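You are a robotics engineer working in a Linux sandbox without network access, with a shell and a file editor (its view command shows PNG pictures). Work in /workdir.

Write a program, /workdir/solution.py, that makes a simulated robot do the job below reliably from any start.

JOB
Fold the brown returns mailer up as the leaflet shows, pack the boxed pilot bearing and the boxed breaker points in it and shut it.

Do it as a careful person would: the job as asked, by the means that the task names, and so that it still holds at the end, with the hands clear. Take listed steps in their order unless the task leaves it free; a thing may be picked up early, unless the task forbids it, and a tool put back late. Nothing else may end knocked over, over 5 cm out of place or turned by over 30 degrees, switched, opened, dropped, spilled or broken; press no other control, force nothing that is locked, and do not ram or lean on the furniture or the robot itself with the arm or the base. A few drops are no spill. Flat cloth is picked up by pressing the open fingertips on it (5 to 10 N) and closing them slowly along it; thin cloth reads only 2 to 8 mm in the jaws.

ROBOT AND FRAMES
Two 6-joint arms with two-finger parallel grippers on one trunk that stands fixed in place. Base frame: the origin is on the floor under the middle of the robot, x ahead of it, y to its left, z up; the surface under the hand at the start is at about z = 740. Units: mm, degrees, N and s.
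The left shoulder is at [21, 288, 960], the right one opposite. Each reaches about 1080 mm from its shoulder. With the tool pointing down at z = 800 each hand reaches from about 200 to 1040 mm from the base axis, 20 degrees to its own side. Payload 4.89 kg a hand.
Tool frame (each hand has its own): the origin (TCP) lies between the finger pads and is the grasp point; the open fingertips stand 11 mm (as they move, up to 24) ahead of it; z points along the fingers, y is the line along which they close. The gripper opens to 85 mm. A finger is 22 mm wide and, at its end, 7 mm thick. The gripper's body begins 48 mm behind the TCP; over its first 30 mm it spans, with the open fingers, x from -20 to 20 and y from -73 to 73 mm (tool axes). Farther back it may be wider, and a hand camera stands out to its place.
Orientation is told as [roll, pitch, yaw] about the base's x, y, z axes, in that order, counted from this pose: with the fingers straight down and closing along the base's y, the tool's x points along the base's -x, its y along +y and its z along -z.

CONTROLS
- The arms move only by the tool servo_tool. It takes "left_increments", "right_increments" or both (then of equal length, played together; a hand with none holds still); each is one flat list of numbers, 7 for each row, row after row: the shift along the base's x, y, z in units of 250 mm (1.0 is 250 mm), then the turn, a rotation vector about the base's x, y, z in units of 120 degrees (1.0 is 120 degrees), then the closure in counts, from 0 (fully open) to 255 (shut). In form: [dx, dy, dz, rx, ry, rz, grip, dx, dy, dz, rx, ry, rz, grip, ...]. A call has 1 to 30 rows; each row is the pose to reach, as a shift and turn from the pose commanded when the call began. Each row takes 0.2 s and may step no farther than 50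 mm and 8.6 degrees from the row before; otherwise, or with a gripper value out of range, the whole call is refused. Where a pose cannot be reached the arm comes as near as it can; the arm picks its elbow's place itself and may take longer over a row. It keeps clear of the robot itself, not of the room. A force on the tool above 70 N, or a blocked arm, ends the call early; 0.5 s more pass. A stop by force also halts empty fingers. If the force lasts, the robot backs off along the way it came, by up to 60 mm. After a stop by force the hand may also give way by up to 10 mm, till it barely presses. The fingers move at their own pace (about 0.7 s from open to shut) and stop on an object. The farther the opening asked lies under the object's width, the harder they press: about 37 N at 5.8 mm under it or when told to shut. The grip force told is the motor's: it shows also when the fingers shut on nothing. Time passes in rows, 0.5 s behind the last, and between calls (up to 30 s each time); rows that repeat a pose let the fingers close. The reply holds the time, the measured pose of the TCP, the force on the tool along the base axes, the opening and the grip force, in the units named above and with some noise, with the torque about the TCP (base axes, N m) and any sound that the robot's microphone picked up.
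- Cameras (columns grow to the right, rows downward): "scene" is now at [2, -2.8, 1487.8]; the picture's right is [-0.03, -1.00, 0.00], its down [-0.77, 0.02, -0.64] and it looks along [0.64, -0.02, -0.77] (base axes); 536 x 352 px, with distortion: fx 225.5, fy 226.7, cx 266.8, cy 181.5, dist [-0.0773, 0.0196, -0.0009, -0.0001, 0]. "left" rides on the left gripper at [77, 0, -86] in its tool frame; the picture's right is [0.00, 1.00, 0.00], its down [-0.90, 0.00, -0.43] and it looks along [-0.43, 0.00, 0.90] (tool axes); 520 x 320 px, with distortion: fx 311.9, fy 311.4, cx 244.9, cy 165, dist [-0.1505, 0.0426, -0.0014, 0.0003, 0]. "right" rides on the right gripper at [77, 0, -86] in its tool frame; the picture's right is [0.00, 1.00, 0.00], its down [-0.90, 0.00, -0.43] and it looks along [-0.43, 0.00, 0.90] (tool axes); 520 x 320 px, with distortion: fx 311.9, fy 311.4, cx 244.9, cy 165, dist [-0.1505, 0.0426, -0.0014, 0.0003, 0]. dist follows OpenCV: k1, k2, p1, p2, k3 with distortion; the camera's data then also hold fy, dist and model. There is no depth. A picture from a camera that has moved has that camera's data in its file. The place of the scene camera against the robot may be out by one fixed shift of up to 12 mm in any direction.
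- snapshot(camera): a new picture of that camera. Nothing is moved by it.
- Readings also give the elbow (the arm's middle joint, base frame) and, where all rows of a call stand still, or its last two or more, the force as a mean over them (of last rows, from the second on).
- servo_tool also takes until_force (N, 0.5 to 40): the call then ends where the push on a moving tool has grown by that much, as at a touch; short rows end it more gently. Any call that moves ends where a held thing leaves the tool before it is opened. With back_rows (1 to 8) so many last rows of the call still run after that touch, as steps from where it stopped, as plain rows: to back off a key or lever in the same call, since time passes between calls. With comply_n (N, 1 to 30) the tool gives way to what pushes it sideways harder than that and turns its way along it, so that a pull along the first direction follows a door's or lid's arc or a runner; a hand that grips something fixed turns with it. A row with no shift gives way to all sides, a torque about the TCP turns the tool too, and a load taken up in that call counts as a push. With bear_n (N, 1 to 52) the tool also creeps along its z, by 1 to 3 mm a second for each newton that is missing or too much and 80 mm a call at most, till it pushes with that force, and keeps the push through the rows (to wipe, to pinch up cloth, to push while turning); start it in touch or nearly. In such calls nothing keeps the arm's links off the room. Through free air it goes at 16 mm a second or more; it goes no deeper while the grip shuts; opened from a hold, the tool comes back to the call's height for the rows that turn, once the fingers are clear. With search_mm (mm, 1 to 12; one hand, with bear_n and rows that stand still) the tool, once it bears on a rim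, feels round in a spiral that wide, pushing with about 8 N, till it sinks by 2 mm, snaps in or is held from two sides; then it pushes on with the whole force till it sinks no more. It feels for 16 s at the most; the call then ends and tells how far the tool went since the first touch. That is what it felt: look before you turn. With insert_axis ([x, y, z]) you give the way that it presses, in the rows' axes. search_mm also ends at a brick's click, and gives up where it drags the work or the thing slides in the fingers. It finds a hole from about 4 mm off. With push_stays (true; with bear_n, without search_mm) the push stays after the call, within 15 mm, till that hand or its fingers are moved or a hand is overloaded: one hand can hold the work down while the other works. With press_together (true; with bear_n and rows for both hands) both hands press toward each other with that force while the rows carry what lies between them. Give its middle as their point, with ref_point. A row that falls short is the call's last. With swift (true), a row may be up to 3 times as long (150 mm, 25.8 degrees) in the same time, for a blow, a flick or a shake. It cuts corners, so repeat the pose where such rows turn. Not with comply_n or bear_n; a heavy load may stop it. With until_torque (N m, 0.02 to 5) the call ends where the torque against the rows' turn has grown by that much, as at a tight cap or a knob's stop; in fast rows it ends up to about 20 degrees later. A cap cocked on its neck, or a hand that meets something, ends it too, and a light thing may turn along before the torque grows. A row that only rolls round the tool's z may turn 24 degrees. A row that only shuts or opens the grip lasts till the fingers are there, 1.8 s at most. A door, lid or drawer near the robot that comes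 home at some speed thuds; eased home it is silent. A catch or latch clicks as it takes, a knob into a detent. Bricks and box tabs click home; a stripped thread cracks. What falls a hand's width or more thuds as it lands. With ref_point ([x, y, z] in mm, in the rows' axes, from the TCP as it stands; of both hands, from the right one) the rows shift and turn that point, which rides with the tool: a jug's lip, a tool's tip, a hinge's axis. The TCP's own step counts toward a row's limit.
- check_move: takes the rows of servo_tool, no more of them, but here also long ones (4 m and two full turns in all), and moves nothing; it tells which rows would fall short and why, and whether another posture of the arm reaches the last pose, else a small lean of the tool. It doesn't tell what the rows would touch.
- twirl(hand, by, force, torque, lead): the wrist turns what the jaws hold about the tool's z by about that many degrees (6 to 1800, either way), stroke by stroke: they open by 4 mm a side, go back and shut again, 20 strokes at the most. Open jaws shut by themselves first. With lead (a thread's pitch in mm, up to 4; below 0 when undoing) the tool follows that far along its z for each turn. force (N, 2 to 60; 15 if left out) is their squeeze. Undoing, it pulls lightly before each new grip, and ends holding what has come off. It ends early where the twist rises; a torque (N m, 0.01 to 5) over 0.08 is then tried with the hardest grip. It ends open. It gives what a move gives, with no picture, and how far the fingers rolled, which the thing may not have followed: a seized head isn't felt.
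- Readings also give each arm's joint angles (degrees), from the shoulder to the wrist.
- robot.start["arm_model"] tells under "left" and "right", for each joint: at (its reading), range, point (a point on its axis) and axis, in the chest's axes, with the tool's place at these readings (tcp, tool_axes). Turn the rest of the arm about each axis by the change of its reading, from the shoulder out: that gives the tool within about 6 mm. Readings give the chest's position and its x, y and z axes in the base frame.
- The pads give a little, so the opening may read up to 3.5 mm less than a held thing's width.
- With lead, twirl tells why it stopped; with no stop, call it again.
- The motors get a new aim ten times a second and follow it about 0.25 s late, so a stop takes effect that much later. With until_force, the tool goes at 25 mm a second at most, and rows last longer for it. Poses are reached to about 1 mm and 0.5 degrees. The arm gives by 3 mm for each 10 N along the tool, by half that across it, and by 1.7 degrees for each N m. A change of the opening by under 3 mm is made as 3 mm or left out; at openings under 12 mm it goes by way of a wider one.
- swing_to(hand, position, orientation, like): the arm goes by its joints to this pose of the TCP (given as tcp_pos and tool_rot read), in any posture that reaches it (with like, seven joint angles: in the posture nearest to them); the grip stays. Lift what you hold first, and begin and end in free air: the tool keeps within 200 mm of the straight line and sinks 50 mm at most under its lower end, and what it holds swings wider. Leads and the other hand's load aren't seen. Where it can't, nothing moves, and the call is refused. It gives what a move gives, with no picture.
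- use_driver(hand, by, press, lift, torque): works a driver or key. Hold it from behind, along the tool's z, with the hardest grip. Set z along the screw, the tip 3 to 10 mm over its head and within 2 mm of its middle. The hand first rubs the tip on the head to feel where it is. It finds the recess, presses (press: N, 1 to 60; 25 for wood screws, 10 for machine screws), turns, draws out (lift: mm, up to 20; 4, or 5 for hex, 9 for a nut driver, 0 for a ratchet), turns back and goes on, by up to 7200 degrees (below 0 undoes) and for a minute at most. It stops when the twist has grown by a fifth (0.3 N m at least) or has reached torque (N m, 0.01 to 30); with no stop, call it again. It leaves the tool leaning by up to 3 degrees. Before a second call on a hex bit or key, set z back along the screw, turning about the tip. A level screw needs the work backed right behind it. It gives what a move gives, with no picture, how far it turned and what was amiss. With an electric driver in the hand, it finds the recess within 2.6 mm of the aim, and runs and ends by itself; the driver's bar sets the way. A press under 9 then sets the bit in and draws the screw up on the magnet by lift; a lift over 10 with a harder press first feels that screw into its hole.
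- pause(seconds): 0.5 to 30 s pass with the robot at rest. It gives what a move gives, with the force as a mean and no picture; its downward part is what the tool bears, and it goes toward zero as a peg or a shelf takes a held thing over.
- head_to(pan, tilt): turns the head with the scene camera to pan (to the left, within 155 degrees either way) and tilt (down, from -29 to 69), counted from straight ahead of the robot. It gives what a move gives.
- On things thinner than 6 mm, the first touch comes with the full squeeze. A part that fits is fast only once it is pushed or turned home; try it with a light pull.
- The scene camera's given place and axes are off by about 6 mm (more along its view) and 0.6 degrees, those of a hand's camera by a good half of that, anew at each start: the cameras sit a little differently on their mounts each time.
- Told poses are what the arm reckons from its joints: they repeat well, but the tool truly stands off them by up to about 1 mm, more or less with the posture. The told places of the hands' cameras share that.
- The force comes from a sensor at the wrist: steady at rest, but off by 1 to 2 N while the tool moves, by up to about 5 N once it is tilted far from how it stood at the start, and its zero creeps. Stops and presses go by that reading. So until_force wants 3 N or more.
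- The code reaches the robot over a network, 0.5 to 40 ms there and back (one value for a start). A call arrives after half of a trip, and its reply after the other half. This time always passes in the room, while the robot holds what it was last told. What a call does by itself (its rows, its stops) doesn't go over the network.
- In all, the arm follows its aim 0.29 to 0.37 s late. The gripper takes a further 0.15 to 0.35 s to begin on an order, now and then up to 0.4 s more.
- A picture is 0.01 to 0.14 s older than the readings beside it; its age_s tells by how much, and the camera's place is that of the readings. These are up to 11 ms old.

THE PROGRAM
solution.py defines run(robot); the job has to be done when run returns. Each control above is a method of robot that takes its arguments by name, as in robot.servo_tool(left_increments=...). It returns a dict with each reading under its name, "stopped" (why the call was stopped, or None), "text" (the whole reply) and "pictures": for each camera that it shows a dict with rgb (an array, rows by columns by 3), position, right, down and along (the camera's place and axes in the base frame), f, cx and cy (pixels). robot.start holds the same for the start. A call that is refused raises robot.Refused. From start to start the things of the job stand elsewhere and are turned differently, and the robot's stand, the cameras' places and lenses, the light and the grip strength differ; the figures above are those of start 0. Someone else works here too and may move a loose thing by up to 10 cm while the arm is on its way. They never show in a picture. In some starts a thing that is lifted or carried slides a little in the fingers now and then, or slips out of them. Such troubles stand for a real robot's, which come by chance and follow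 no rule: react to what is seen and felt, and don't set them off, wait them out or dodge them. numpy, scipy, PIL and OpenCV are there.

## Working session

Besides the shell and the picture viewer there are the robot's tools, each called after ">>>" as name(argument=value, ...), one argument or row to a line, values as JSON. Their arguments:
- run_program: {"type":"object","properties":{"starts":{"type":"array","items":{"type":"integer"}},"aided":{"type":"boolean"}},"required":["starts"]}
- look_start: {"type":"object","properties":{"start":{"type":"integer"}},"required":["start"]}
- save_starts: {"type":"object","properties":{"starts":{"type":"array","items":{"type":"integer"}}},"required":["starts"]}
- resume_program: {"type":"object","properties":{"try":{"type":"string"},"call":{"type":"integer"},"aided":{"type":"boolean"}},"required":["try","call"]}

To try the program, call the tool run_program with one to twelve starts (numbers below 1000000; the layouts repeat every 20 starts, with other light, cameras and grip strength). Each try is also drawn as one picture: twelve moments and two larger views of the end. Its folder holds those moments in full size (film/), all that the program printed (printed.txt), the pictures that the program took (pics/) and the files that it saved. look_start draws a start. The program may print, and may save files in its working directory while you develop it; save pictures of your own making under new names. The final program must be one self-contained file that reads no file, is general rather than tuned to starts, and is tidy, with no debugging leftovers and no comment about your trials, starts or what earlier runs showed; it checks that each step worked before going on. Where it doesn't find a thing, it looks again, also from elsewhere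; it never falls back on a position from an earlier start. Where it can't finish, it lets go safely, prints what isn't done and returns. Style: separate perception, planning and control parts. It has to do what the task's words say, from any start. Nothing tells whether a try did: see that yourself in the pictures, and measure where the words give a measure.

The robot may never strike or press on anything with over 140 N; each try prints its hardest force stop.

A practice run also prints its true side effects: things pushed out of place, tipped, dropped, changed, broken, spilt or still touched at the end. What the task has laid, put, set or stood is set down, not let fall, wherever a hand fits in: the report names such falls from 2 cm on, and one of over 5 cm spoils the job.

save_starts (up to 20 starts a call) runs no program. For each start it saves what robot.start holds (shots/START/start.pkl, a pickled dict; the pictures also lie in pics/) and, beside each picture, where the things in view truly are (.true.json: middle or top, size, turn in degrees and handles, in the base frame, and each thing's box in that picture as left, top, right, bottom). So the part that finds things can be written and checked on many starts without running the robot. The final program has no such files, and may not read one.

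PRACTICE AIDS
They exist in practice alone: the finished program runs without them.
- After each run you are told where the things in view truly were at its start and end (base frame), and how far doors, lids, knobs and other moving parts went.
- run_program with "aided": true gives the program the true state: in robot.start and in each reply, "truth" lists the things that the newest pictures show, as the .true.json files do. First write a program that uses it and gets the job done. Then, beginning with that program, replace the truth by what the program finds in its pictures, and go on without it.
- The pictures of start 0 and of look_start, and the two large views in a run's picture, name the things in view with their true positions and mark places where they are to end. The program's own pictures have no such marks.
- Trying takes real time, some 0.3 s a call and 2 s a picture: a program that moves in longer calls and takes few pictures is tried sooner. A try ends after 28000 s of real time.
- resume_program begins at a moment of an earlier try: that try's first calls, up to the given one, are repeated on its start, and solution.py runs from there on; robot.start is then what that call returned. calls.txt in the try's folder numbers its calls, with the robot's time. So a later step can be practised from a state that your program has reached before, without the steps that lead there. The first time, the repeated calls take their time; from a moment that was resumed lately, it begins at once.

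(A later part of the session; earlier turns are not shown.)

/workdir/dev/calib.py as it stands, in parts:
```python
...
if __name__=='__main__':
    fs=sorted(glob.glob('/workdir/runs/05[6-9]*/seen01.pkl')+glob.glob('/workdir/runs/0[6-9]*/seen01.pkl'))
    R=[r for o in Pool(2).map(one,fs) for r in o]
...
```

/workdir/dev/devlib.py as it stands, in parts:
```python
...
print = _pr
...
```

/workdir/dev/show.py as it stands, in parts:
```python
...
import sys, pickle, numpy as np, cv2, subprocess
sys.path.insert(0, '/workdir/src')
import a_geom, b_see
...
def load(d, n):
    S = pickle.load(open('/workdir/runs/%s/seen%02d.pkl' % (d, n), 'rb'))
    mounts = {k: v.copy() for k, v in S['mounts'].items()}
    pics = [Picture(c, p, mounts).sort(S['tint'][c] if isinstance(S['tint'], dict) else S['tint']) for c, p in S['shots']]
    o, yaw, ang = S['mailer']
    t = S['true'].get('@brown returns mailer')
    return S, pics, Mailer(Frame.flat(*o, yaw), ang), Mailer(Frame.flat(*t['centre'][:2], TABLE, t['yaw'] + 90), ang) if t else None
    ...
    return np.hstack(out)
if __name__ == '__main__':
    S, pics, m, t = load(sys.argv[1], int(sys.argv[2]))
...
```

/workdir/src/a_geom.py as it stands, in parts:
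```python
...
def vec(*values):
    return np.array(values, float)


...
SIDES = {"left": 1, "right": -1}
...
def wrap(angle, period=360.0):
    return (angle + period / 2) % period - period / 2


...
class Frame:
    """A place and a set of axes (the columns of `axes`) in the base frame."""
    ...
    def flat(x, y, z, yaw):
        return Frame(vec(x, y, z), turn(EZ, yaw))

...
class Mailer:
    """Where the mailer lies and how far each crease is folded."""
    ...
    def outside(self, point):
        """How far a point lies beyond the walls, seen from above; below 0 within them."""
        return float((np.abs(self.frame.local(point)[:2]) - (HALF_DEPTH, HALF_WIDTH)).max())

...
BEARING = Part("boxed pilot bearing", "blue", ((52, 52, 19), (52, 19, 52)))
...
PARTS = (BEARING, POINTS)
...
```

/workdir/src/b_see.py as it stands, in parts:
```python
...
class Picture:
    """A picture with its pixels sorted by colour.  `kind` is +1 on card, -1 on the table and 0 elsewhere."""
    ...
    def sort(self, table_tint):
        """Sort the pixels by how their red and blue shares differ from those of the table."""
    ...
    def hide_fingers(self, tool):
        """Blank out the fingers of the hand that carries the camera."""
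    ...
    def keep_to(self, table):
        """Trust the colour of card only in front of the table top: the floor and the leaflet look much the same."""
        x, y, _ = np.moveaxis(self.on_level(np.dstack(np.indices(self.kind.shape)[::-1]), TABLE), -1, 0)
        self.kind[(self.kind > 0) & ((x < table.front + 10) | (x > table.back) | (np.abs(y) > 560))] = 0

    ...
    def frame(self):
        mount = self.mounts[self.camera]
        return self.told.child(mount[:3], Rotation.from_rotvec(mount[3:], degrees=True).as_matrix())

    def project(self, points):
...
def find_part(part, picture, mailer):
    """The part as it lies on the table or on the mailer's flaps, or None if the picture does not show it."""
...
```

View /tmp/m.png

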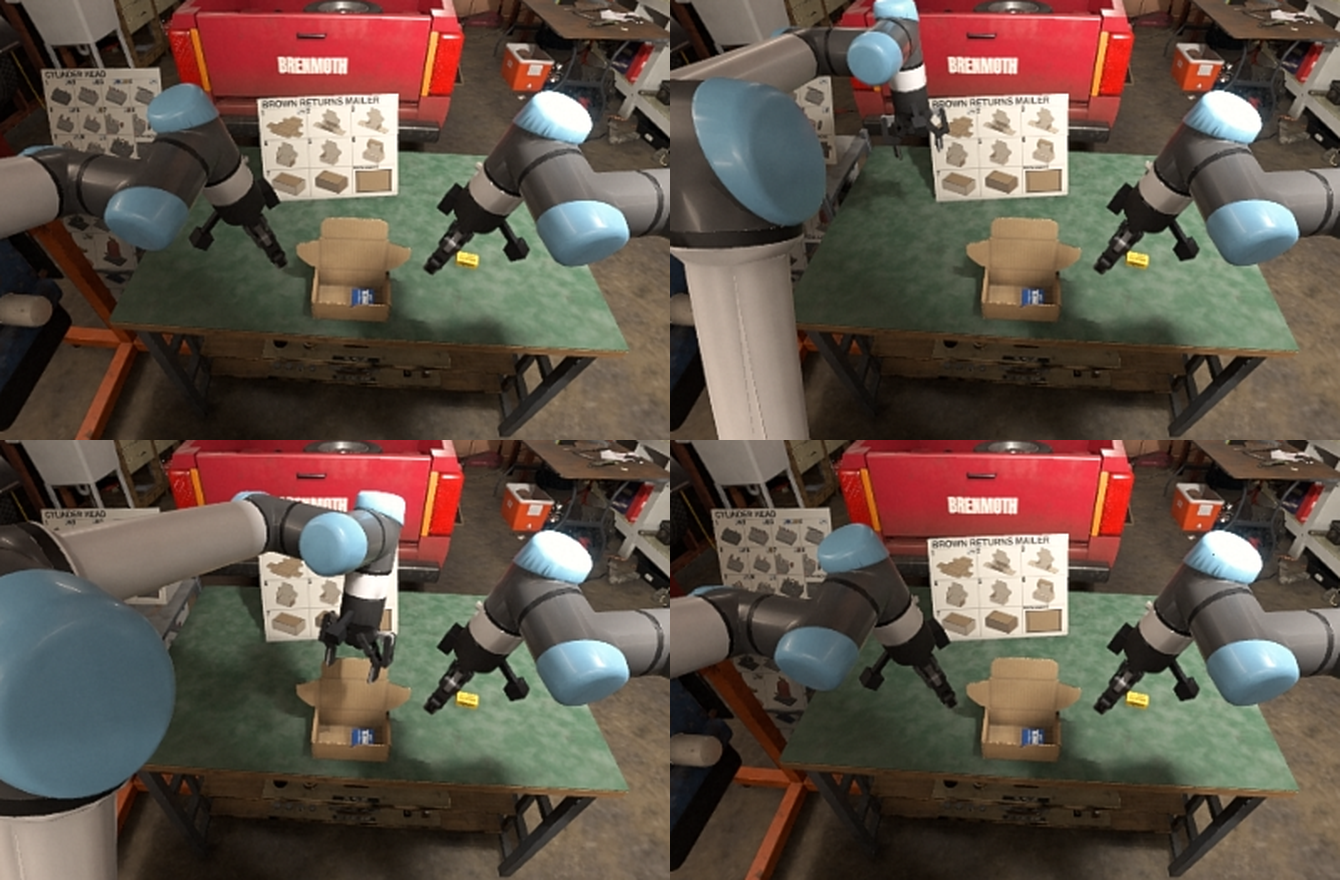

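```bash
cd /workdir && cat > dev/parts2.py <<'E'
# regression of the part finder on the pictures of logged looks (truth from the aided runs)
import sys, glob, pickle, numpy as np, cv2, os
sys.path.insert(0, '/workdir/src')
import a_geom, b_see
from b_see import *
from multiprocessing import Pool
b_see.log = lambda *a: None
def full(o):
    if isinstance(o, tuple) and len(o) == 3 and isinstance(o[0], str) and o[0] == '@':
        if o[1] == 'dict': return {full(k): full(v) for k, v in o[2]}
        return globals()[o[1]](**{k: full(v) for k, v in o[2].items()})
    return o
def pictures(f):
    S = pickle.load(open(f, 'rb')); d = os.path.dirname(f)
    table = full(dict(pickle.load(open(d + '/state01.pkl', 'rb'))['job'][2])['table'])
    o, yaw, ang = S['mailer']; m = Mailer(Frame.flat(*o, yaw), ang); out = []
    for c, p in S['shots']:
        P = Picture(c, p, S['mounts']).sort(S['tint'][c] if isinstance(S['tint'], dict) else S['tint'])
        if c in SIDES: P.hide_fingers(full(S['tools'][c]))
        P.keep_to(table); out.append(P)
    return S, m, out
def one(f):
    S, m, pics = pictures(f); out = []
    if f.endswith('seen01.pkl'): pics = pics[-1:]
    for i, P in enumerate(pics):
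        for part in PARTS:
            t = S['true'].get('@' + part.name)
            if not t: continue
            c = vec(*t['centre']); b = find_part(part, P, m); px = P.project(c)
            vis = 20 < px[0] < P.kind.shape[1] - 20 and 20 < px[1] < P.kind.shape[0] - 20 and c[2] < 760
            q = P.project(b.frame.origin) if b else px
            crop = cv2.resize(cv2.getRectSubPix(P.rgb.astype('uint8'), (60, 60), tuple(map(float, np.clip(q, 0, 540)))), (120, 120))
            out.append(dict(f=f[14:], i=i, cam=P.camera, col=part.colour, vis=vis, err=np.linalg.norm((b.frame.origin - c)[:2]) if b else None, inbox=m.outside(c) < 0, z=c[2], crop=crop,
                            dyaw=abs(wrap(b.frame.yaw - t['yaw'], 90 if part is BEARING else 180)) if b else None, stance=b and b.size != part.stances[0]))
    return out
def sheet(R, name, n=60):
    ims = []
    for r in R[:n]:
        im = r['crop'].copy(); cv2.putText(im, r['f'].replace('_start', ' ').replace('/seen', ' ')[1:-4] + r['cam'][0], (1, 10), 0, .4, (255, 255, 255)); cv2.putText(im, '%s %s' % (r['col'][0], '%.0f' % r['err'] if r['err'] is not None else ''), (1, 116), 0, .4, (255, 255, 255)); ims.append(im)
    ims += [np.zeros((120, 120, 3), 'uint8')] * (-len(ims) % 10 or (10 if not ims else 0))
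    cv2.imwrite(name, np.vstack([np.hstack(ims[k:k + 10]) for k in range(0, len(ims), 10)])[..., ::-1])
if __name__ == '__main__':
    fs = sorted(sum([glob.glob('/workdir/runs/%s_start*/seen*.pkl' % r) for r in sys.argv[1:]], []))
    R = sum(Pool(2).map(one, fs, 8), []); pickle.dump(R, open('/tmp/parts.pkl', 'wb'))
    for col in ('yellow', 'blue'):
        for cam in ('scene', 'hand'):
            Q = [r for r in R if r['col'] == col and (r['cam'] == 'scene') == (cam == 'scene')]; F = [r for r in Q if r['err'] is not None]
            print(col, cam, 'n', len(Q), 'in view', sum(r['vis'] for r in Q), 'right', sum(r['err'] < 8 for r in F), 'rough', sum(8 <= r['err'] < 40 for r in F), 'false', sum(r['err'] >= 40 and r['z'] < 760 for r in F))
    bad = [r for r in R if r['err'] is not None and r['err'] >= 40 and r['z'] < 760]; sheet(bad[::max(1, len(bad) // 60)], '/tmp/false.png')
E
time python3 dev/parts2.py 071 078 081 082
```

```text
yellow scene n 561 in view 537 right 267 rough 111 false 74
yellow hand n 806 in view 399 right 239 rough 37 false 23
blue scene n 561 in view 537 right 334 rough 55 false 0
blue hand n 806 in view 418 right 256 rough 23 false 0
real	3m37.310s
user	7m2.716s
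sys	0m5.643s
```

View /tmp/false.png

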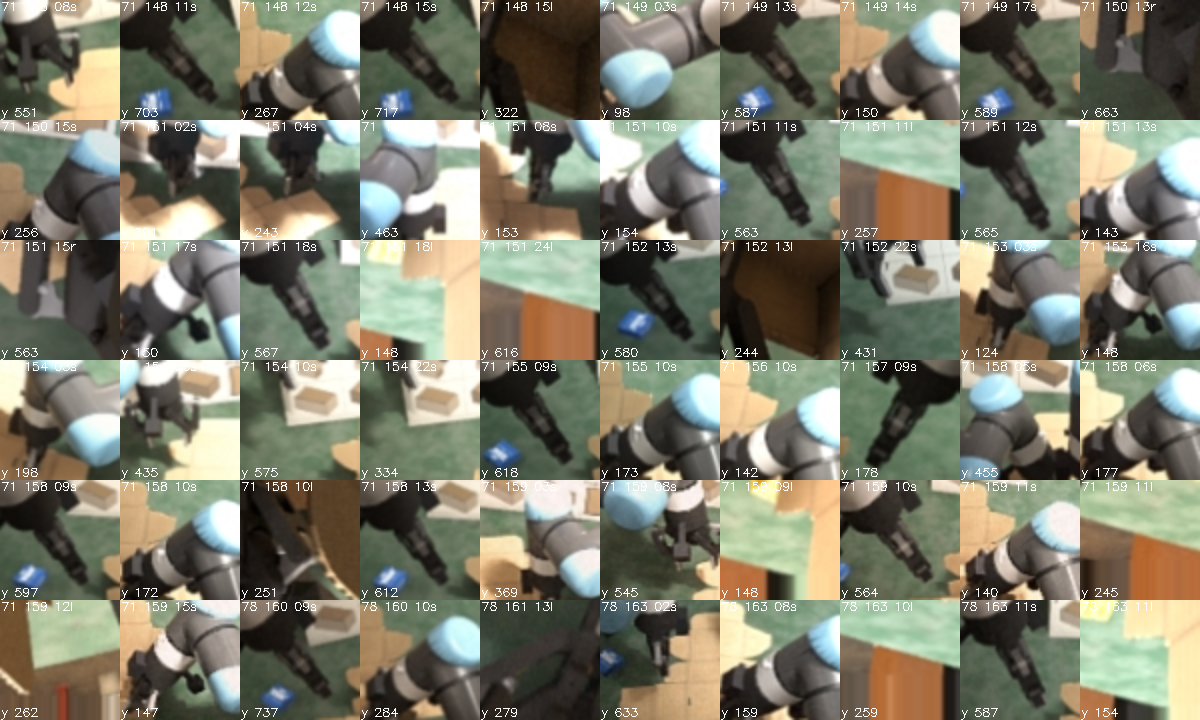

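```bash
cd /workdir && ls && wc -l src/*.py
```

```text
dev
pics
runs
shots
solution.py
src
start0
  295 src/a_geom.py
  392 src/b_see.py
  386 src/c_plan.py
  148 src/d_control.py
  645 src/e_job.py
 1866 total
```

```bash
cd /workdir && cat src/b_see.py
```

```text
from a_geom import *  # dev
# ======================================================================================
# Perception: colours, outlines and the camera mounts
# ======================================================================================

CAMERAS = ("scene", "left", "right")
MOUNT_SPREAD = {"scene": vec(8, 8, 10, 0.6, 0.6, 0.6), "left": vec(3, 3, 4, 0.4, 0.4, 0.4)}
MOUNT_SPREAD["right"] = MOUNT_SPREAD["left"]
GLARE = 197


def sample(image, pixels, blank=0):
    """The image's values at the given (column, row) places, `blank` outside it."""
    column, row = np.moveaxis(np.rint(np.clip(pixels, -9, 9999)).astype(int), -1, 0)
    inside = (row >= 0) & (row < image.shape[0]) & (column >= 0) & (column < image.shape[1])
    return np.where(inside, image[row * inside, column * inside], blank)


class Picture:
    """A picture with its pixels sorted by colour.  `kind` is +1 on card, -1 on the table and 0 elsewhere."""

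    def __init__(self, camera, data, mounts):
        self.camera, self.mounts = camera, mounts
        axes = np.column_stack([data["right"], data["down"], data["along"]]).astype(float)
        self.told = Frame(vec(*data["position"]), axes)
        self.focal, self.centre, self.lens = vec(data["f"], data["fy"]), vec(data["cx"], data["cy"]), vec(*data["dist"])
        self.rgb = np.asarray(data["rgb"], np.float32)
        self.smooth = cv2.GaussianBlur(self.rgb, (0, 0), 0.8)
        logs = np.log(self.smooth + 4.0)
        self.tint = logs[..., ::2] - logs[..., 1:2]

    def tint_at(self, points):
        """The usual tint of those of the points that are in view."""
        pixels = self.project(points)
        return vec(*[np.nanmedian(sample(self.tint[..., share], pixels, np.nan)) for share in (0, 1)])

    def sort(self, table_tint):
        """Sort the pixels by how their red and blue shares differ from those of the table."""
        level = self.smooth[..., 0]
        for _ in range(2):
            near = (np.abs(self.tint - table_tint) < 0.1).all(-1) & (level < GLARE)
            if near.mean() > 0.03:
                table_tint = np.median(self.tint[near], axis=0)
        red, blue = np.moveaxis(self.tint - table_tint, -1, 0)
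        plain = (blue > -0.36) & (blue < 0.15)
        card = (plain & (red > 0.16) & (level > 48)) | (level > GLARE)
        table = plain & ~card & (np.abs(red) < 0.18) & (self.smooth[..., 1] > 14)
        self.kind = card.astype(np.int8) - table.astype(np.int8)
        self.colours = {"yellow": (level > 30) & (blue < -0.36), "blue": (self.smooth[..., 2] > 30) & (blue > 0.4)}
        self.hidden = np.zeros(level.shape, bool)
        return self

    def hide_fingers(self, tool):
        """Blank out the fingers of the hand that carries the camera."""
        inner, tip = tool.opening / 2 - 2, tip_length(tool.opening) + 3
        corners = [(x, y, tip) for x in (-14, 14) for y in (inner, inner + 14)]
        corners += [(x, y, -45) for x in (-20, 20) for y in (inner, inner + 36)]
        for side in (-1, 1):
            self.hidden |= self.cover([Frame(tool.position, tool.axes).place(np.array(corners) * [1, side, 1])])
        self.kind[self.hidden] = 0

    def keep_to(self, table):
        """Trust the colour of card only in front of the table top: the floor and the leaflet look much the same."""
        x, y, _ = np.moveaxis(self.on_level(np.dstack(np.indices(self.kind.shape)[::-1]), TABLE), -1, 0)
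        self.kind[(self.kind > 0) & ((x < table.front + 10) | (x > table.back) | (np.abs(y) > 560))] = 0

    def cover(self, solids):
        """The pixels that these convex solids, each given by its corners, cover."""
        mask = np.zeros(self.kind.shape, np.uint8)
        for corners in solids:
            pixels = np.clip(self.project(corners), -3000, 3000)
            cv2.fillConvexPoly(mask, cv2.convexHull((pixels * 8).astype(np.int32)), 1, shift=3)
        return mask > 0

    @property
    def frame(self):
        mount = self.mounts[self.camera]
        return self.told.child(mount[:3], Rotation.from_rotvec(mount[3:], degrees=True).as_matrix())

    def project(self, points):
        local = self.frame.local(points)
        flat = local[..., :2] / np.maximum(local[..., 2:], 15.0)
        x, y = np.moveaxis(flat, -1, 0)
        k1, k2, p1, p2, k3 = self.lens
        r2 = np.minimum(x * x + y * y, 4.0)
        skew = np.stack([2 * p1 * x * y + p2 * (r2 + 2 * x * x), p1 * (r2 + 2 * y * y) + 2 * p2 * x * y], -1)
        return (flat * (1 + r2 * (k1 + r2 * (k2 + r2 * k3)))[..., None] + skew) * self.focal + self.centre

    def on_level(self, pixels, height):
        """The points at this height that are seen at `pixels`."""
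        lens = np.array([[self.focal[0], 0, self.centre[0]], [0, self.focal[1], self.centre[1]], [0, 0, 1]])
        flat = cv2.undistortPoints(np.reshape(pixels, (-1, 1, 2)).astype(float), lens, self.lens)[:, 0]
        rays = np.insert(flat, 2, 1.0, axis=1) @ self.frame.axes.T
        points = self.frame.origin + rays * (height - self.frame.origin[2]) / np.minimum(rays[:, 2:], -0.01)
        return points.reshape(*np.shape(pixels)[:-1], 3)

    @cached_property
    def edges(self):
        """Where card meets table, to a fraction of a pixel, with the normals that point to the table."""
        card = (self.kind > 0).astype(np.uint8)
        soft = cv2.GaussianBlur(card.astype(np.float32), (0, 0), 1.3)
        rows, columns = np.nonzero(card > cv2.erode(card, cv2.getStructuringElement(cv2.MORPH_CROSS, (3, 3))))
        normals = -np.column_stack([cv2.Sobel(soft, -1, *order)[rows, columns] for order in ((1, 0), (0, 1))])
        normals /= np.maximum(np.linalg.norm(normals, axis=1, keepdims=True), 1e-6)
        points = np.column_stack([columns, rows]) + 0.5 * normals
        clean = np.ones(len(points), bool)
        for distance in (2.5, 3.5):
            clean &= sample(self.kind, points - distance * normals) > 0
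            clean &= sample(self.kind, points + distance * normals) < 0
        points, normals = points[clean], normals[clean]
        steps = np.linspace(-3, 3, 13)
        columns, rows = np.moveaxis(points[:, None] + steps[:, None] * normals[:, None], -1, 0)
        profile = np.stack([ndimage.map_coordinates(self.rgb[..., c], [rows, columns], order=1) for c in range(3)], -1)
        contrast = profile[:, :1] - profile[:, -1:]
        share = ((profile - profile[:, -1:]) * contrast).sum(-1) / np.maximum((contrast**2).sum(-1), 1.0)
        shift = 0.5 * (np.clip(share, 0, 1).sum(1) - 0.5) - 3.0
        return points + shift[:, None] * normals, normals


# --------------------------------------------------------------------------------------
# The mailer's outline in pictures
# --------------------------------------------------------------------------------------


def rim_samples(outline, spacing=6.0):
    """Points along a counter-clockwise outline, and their outward normals."""
    points, normals = [], []
    for a, b in zip(outline, np.roll(outline, -1, axis=0)):
        count = int(np.linalg.norm(b - a) / spacing + 0.5)
        points += [(*(a + (b - a) * (k + 0.5) / count), 0) for k in range(count)]
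        normals += [unit(vec(b[1] - a[1], a[0] - b[0], 0)) for _ in range(count)]
    return np.array(points), np.array(normals)


RIMS = {name: rim_samples(panel.outline) for name, panel in PANELS.items()}


def rims(mailer):
    """The rim points of all panels with the normals of the rim and of the face there."""
    parts = []
    for name, (points, normals) in RIMS.items():
        panel = mailer.panel(name)
        parts.append((panel.place(points), normals @ panel.axes.T, np.tile(panel.axes[:, 2], (len(points), 1))))
    return [np.vstack(column) for column in zip(*parts)]


def silhouette(mailer, picture):
    return picture.cover([mailer.panel(name).place(slab) for name, slab in SLABS.items()])


def coverage(mailer, pictures):
    """How much more card than table the mailer would cover, in square millimetres."""
    total = 0.0
    for picture in pictures:
        scale = np.linalg.norm(mailer.frame.origin - picture.frame.origin) / picture.focal[0]
        total += picture.kind[silhouette(mailer, picture)].sum(dtype=int) * scale**2
    return total


class Outline:
    """Those rim points of the mailer that form its outline in one picture."""

    def __init__(self, mailer, picture):
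        points, normals, faces = rims(mailer)
        sight = picture.frame.origin - points
        corner = -np.sign((sight * normals).sum(1) * (sight * faces).sum(1))[:, None]
        points = points + corner * faces * CARD / 2
        pixels = picture.project(points)
        across = (picture.project(points + np.cross(faces, normals)) - pixels)[:, ::-1] * [1, -1]
        across *= np.sign(((picture.project(points + normals + corner * faces) - pixels) * across).sum(1))[:, None]
        across /= np.maximum(np.linalg.norm(across, axis=1, keepdims=True), 1e-9)
        depth = picture.frame.local(points)[:, 2]
        self.index = np.flatnonzero(~sample(silhouette(mailer, picture), pixels + 2.5 * across, True) & (depth > 40))
        self.picture, self.corner = picture, corner[self.index]
        self.points, self.pixels, self.across = points[self.index], pixels[self.index], across[self.index]
        self.scale = picture.focal[0] / depth[self.index]

    def pair(self, reach):
        """Give each point its nearest edge, weighted down where that lies over `reach` millimetres off."""
        points, normals = self.picture.edges
        self.goal, self.weight = self.pixels, np.zeros(len(self.pixels))
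        if len(points) and len(self.pixels):
            _, nearest = KDTree(np.hstack([points, 10 * normals])).query(np.hstack([self.pixels, 10 * self.across]))
            self.goal = points[nearest]
            gap = (np.linalg.norm(self.goal - self.pixels, axis=1) - 0.4) / np.maximum(reach * self.scale, 0.8)
            alike = (normals[nearest] * self.across).sum(1) > 0.8
            self.weight = alike * np.clip(1 - (gap / 2) ** 2, 0, 1)
        return self

    def errors(self, points, faces, bloom):
        pixels = self.picture.project(points[self.index] + self.corner * faces[self.index] * CARD / 2)
        return self.weight * (((pixels - self.goal) * self.across).sum(1) + bloom)

    def votes(self):
        """How many points lie on an edge, and how many have table within or card beyond them."""
        reach = (2.5 + 2.5 * self.scale)[:, None] * self.across
        within, beyond = (sample(self.picture.kind, self.pixels + side * reach) for side in (-1, 1))
        wrong = (within < 0) | (beyond > 0)
        right = self.pair(1.5).weight > 0.3
        return right.sum(), (wrong & ~right).sum()


def fit_mailer(guess, pictures, creases=(), cameras=()):
    """Move the mailer, the named creases and the named cameras till the outlines lie on the edges."""
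    mounts = pictures[0].mounts
    spread = np.concatenate(
        [vec(30, 30, 15), np.full(len(creases), 12.0), np.full(len(pictures), 0.3), *[MOUNT_SPREAD[c] for c in cameras]]
    )

    def apply(values):
        pose, bends, blooms, errors = np.split(values * spread, np.cumsum([3, len(creases), len(pictures)]))
        mounts.update(zip(cameras, errors.reshape(-1, 6)))
        frame = Frame.flat(*guess.frame.origin + vec(*pose[:2], 0), guess.frame.yaw + pose[2])
        return Mailer(frame, guess.angles).folded({c: guess.angle(c) + b for c, b in zip(creases, bends)}), blooms

    def errors(values, outlines):
        mailer, blooms = apply(values)
        points, _, faces = rims(mailer)
        return np.concatenate([values] + [o.errors(points, faces, bloom) for o, bloom in zip(outlines, blooms)])

    values = np.concatenate([np.zeros(len(spread) - 6 * len(cameras)), *[mounts[c] for c in cameras]]) / spread
    for reach in (14, 10, 7, 5, 3.5, 2.5, 1.5, 1.5):
        outlines = [Outline(apply(values)[0], picture).pair(reach) for picture in pictures]
        now = errors(values, outlines)
        slopes = np.column_stack([errors(values + d, outlines) - now for d in 0.01 * np.eye(len(values))]) / 0.01
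        values = values - np.linalg.lstsq(slopes, now, rcond=None)[0]
    return apply(values)[0]


def calibrate(by_scene, pictures, scene):
    """Settle the camera mounts on the flat mailer, which the scene camera alone places at `by_scene`."""
    by_hands = fit_mailer(search_mailer(by_scene, pictures, 72.0, 0.0), pictures)
    scene.mounts["scene"][:3] += (by_hands.frame.origin - by_scene.frame.origin) @ scene.told.axes
    return fit_mailer(by_hands, [*pictures, scene], cameras=CAMERAS)


def agreement(mailer, pictures):
    """The share of the visible outline that the pictures bear out; 0 if little of it is seen."""
    right, wrong = np.sum([Outline(mailer, picture).votes() for picture in pictures], axis=0)
    return right / (right + wrong) if right >= 25 else 0.0


def clearly_better(mailer, rival, pictures):
    return coverage(mailer, pictures) > coverage(rival, pictures) + 400


def best_shape(mailer, shapes, pictures):
    """The mailer with whichever of these sets of crease angles covers most card, if that is clearly more."""
    best = max(map(mailer.folded, shapes), key=lambda option: coverage(option, pictures))
    log('      scan', {sh(k): round(best.angle(k)) for k in shapes[0]}, round(coverage(best, pictures) - coverage(mailer, pictures)))  # dev
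    return best if clearly_better(best, mailer, pictures) else mailer


def fit_creases(guess, pictures, creases):
    """As `fit_mailer`, but a crease goes far from the guess only where the pictures clearly show that."""
    found = fit_mailer(guess, pictures, creases)

    def borne_out(name):
        near = abs(found.angle(name) - guess.angle(name)) < 10
        return near or clearly_better(found, found.folded({name: guess.angle(name)}), pictures)

    kept = [name for name in creases if borne_out(name)]
    return found if len(kept) == len(creases) else fit_mailer(guess, pictures, kept)


def search_mailer(guess, pictures, shift, swing):
    """The best place for the mailer's shape within `shift` millimetres and `swing` degrees of the guess."""
    steps = np.arange(-shift, shift + 1, 12.0)
    offsets = np.stack(np.meshgrid(steps, steps, [0.0]), -1).reshape(-1, 1, 3)
    turns = np.arange(-swing, swing + 1, 6.0)
    scores = np.zeros((len(turns), len(offsets)))
    for row, angle in zip(scores, turns):
        mailer = Mailer(Frame.flat(*guess.frame.origin, guess.frame.yaw + angle), guess.angles)
        for picture in pictures:
            outline = Outline(mailer, picture)
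            points, outward = outline.points[::3], outline.across[::3] @ picture.frame.axes[:, :2].T
            for side in (-1, 1):
                row -= side * sample(picture.kind, picture.project(points + side * 11 * outward + offsets)).sum(1)
    best_turn, best_offset = np.unravel_index(scores.argmax(), scores.shape)
    frame = Frame.flat(*guess.frame.origin + offsets[best_offset, 0], guess.frame.yaw + turns[best_turn])
    return Mailer(frame, guess.angles)


def locate_mailer(guess, pictures, creases=(), shapes=(), shift=132.0, swing=48.0):
    """The mailer where the pictures show it, near the guess or farther off; None if they do not.

    `creases` may have sprung a little, and `shapes` are other shapes that it may have.
    """

    def settle(start):
        found = fit_creases(start, pictures, creases)
        return fit_creases(best_shape(found, shapes, pictures), pictures, creases) if shapes else found

    near = settle(guess)
    share = agreement(near, pictures)
    if share < 0.8:
        far = settle(search_mailer(guess, pictures, shift, swing))
        if agreement(far, pictures) > share + 0.05:
            near, share = far, agreement(far, pictures)
    log('      share %.2f' % share, [tuple(map(int, Outline(near, p).votes())) for p in pictures])  # dev
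    return near if share > 0.55 else None


# --------------------------------------------------------------------------------------
# The boxed parts and the table
# --------------------------------------------------------------------------------------

COMPASS = np.array([(cosd(a), sind(a)) for a in range(0, 360, 10)]).T


def fit_part(part, hull, picture, level):
    """The resting pose of the part that best fills the hull of pixels, and the misfit in millimetres."""
    seen = (hull @ COMPASS).max(0) + 0.3
    middle = picture.on_level(hull.mean(0), level + 10)
    scale = np.linalg.norm(middle - picture.frame.origin) / picture.focal[0]

    def errors(values, size):
        box = Box(Frame.flat(*values[:2], level + size[2] / 2, values[2]), size)
        return scale * ((picture.project(box.corners) @ COMPASS).max(0) - seen + values[3])

    fits, limit = [], vec(np.inf, np.inf, np.inf, 1.5)
    for penalty, size in zip((0.0, 0.3, 0.3), part.stances):
        for yaw in (0, 45, 90, 135):
            start = vec(*middle[:2], yaw, 0)
            fit = least_squares(errors, start, bounds=(-limit, limit), loss="soft_l1", args=(size,), max_nfev=25)
            box = Box(Frame.flat(*fit.x[:2], level + size[2] / 2, fit.x[2]), size)
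            fits.append((np.abs(fit.fun).mean() + penalty * max(scale, 1.0), box))
    misfit, box = min(fits, key=lambda fit: fit[0])
    return box, misfit / max(scale, 1.0)


def find_part(part, picture, mailer):
    """The part as it lies on the table or on the mailer's flaps, or None if the picture does not show it."""
    carton = ndimage.binary_dilation(silhouette(mailer, picture), iterations=2)
    coloured = picture.colours[part.colour] & ~picture.hidden
    mask = coloured
    # The print cuts a box's colour into pieces, up to some 6 mm apart.
    bridge = max(1, round(3.0 * picture.focal[0] / (picture.frame.origin[2] - TABLE)))
    if part.colour == "yellow":
        # In glare the yellow box is as pale as the card.
        mask = ndimage.binary_opening(coloured | ((picture.kind > 0) & ~carton), iterations=1)
        mask &= ~ndimage.binary_fill_holes(ndimage.binary_dilation(picture.colours["blue"], iterations=bridge + 1))
    count, labels = cv2.connectedComponents(ndimage.binary_dilation(mask, iterations=bridge).astype(np.uint8))
    found = []
    for label in np.flatnonzero(np.bincount(labels[mask], minlength=count) > 30):
        hull = cv2.convexHull(np.argwhere(mask & (labels == label))[:, ::-1].astype(np.int32))[:, 0]
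        place = picture.on_level(hull.mean(0), TABLE + 10)
        area = cv2.contourArea(hull) * (np.linalg.norm(place - picture.frame.origin) / picture.focal[0]) ** 2
        inside = cv2.fillConvexPoly(np.zeros(mask.shape, np.uint8), hull, 1) > 0
        ring = ndimage.binary_dilation(inside, iterations=6) & ~ndimage.binary_dilation(inside, iterations=3)
        if 500 < area < 6500 and ((picture.kind < 0) | carton)[ring].mean() > 0.55:
            box, misfit = fit_part(part, hull.astype(float), picture, TABLE)
            if misfit < 2.0:
                found.append((misfit - coloured[inside].mean(), box))
    return min(found, key=lambda entry: entry[0])[1] if found else None


def map_table(picture, mailer):
    """The free table top, taking the mailer and small loose things for free."""
    free = (picture.kind < 0) | ndimage.binary_dilation(silhouette(mailer, picture), iterations=3)
    free = ndimage.binary_fill_holes(ndimage.binary_closing(free, iterations=2))
    cells, bare = sample(free, picture.project(GRID), False), sample(picture.kind, picture.project(GRID)) < 0
    x, y = GRID[:, 0, 0], GRID[0, :, 1]
    front = np.median(x[ndimage.binary_opening(bare).argmax(0)][np.abs(y) < 400])
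    cells &= (x >= front)[:, None]
    blocked = ~cells & (x > front + 200)[:, None]
    back = np.percentile(np.where(blocked.any(0), x[blocked.argmax(0)], x[-1])[np.abs(y) < 130], 10)
    return Table(front, back, ndimage.distance_transform_edt(np.pad(cells, 1))[1:-1, 1:-1] * CELL)


class Eyes:
    """The three cameras, with the errors of their mounts and the tint in which each sees the table."""

    def __init__(self, robot, hands):
        self.robot, self.hands, self.table = robot, hands, None
        self.mounts = {camera: np.zeros(6) for camera in CAMERAS}
        first = {camera: Picture(camera, robot.start["pictures"][camera], self.mounts) for camera in CAMERAS}
        scene, ahead = first["scene"], GRID[(np.abs(GRID[..., 0] - 660) < 130) & (np.abs(GRID[..., 1]) < 500)]
        bare = GRID[sample(scene.sort(scene.tint_at(ahead)).kind, scene.project(GRID)) < 0]
        self.table_tints = {camera: picture.tint_at(bare) for camera, picture in first.items()}

    def take(self, *cameras):
        pictures = []
        for camera in cameras:
            data = self.robot.snapshot(camera=camera)["pictures"][camera]
            picture = Picture(camera, data, self.mounts).sort(self.table_tints[camera])
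            if camera in SIDES:
                picture.hide_fingers(self.hands.measured(camera))
            if self.table:
                picture.keep_to(self.table)
            pictures.append(picture)
        return pictures
```

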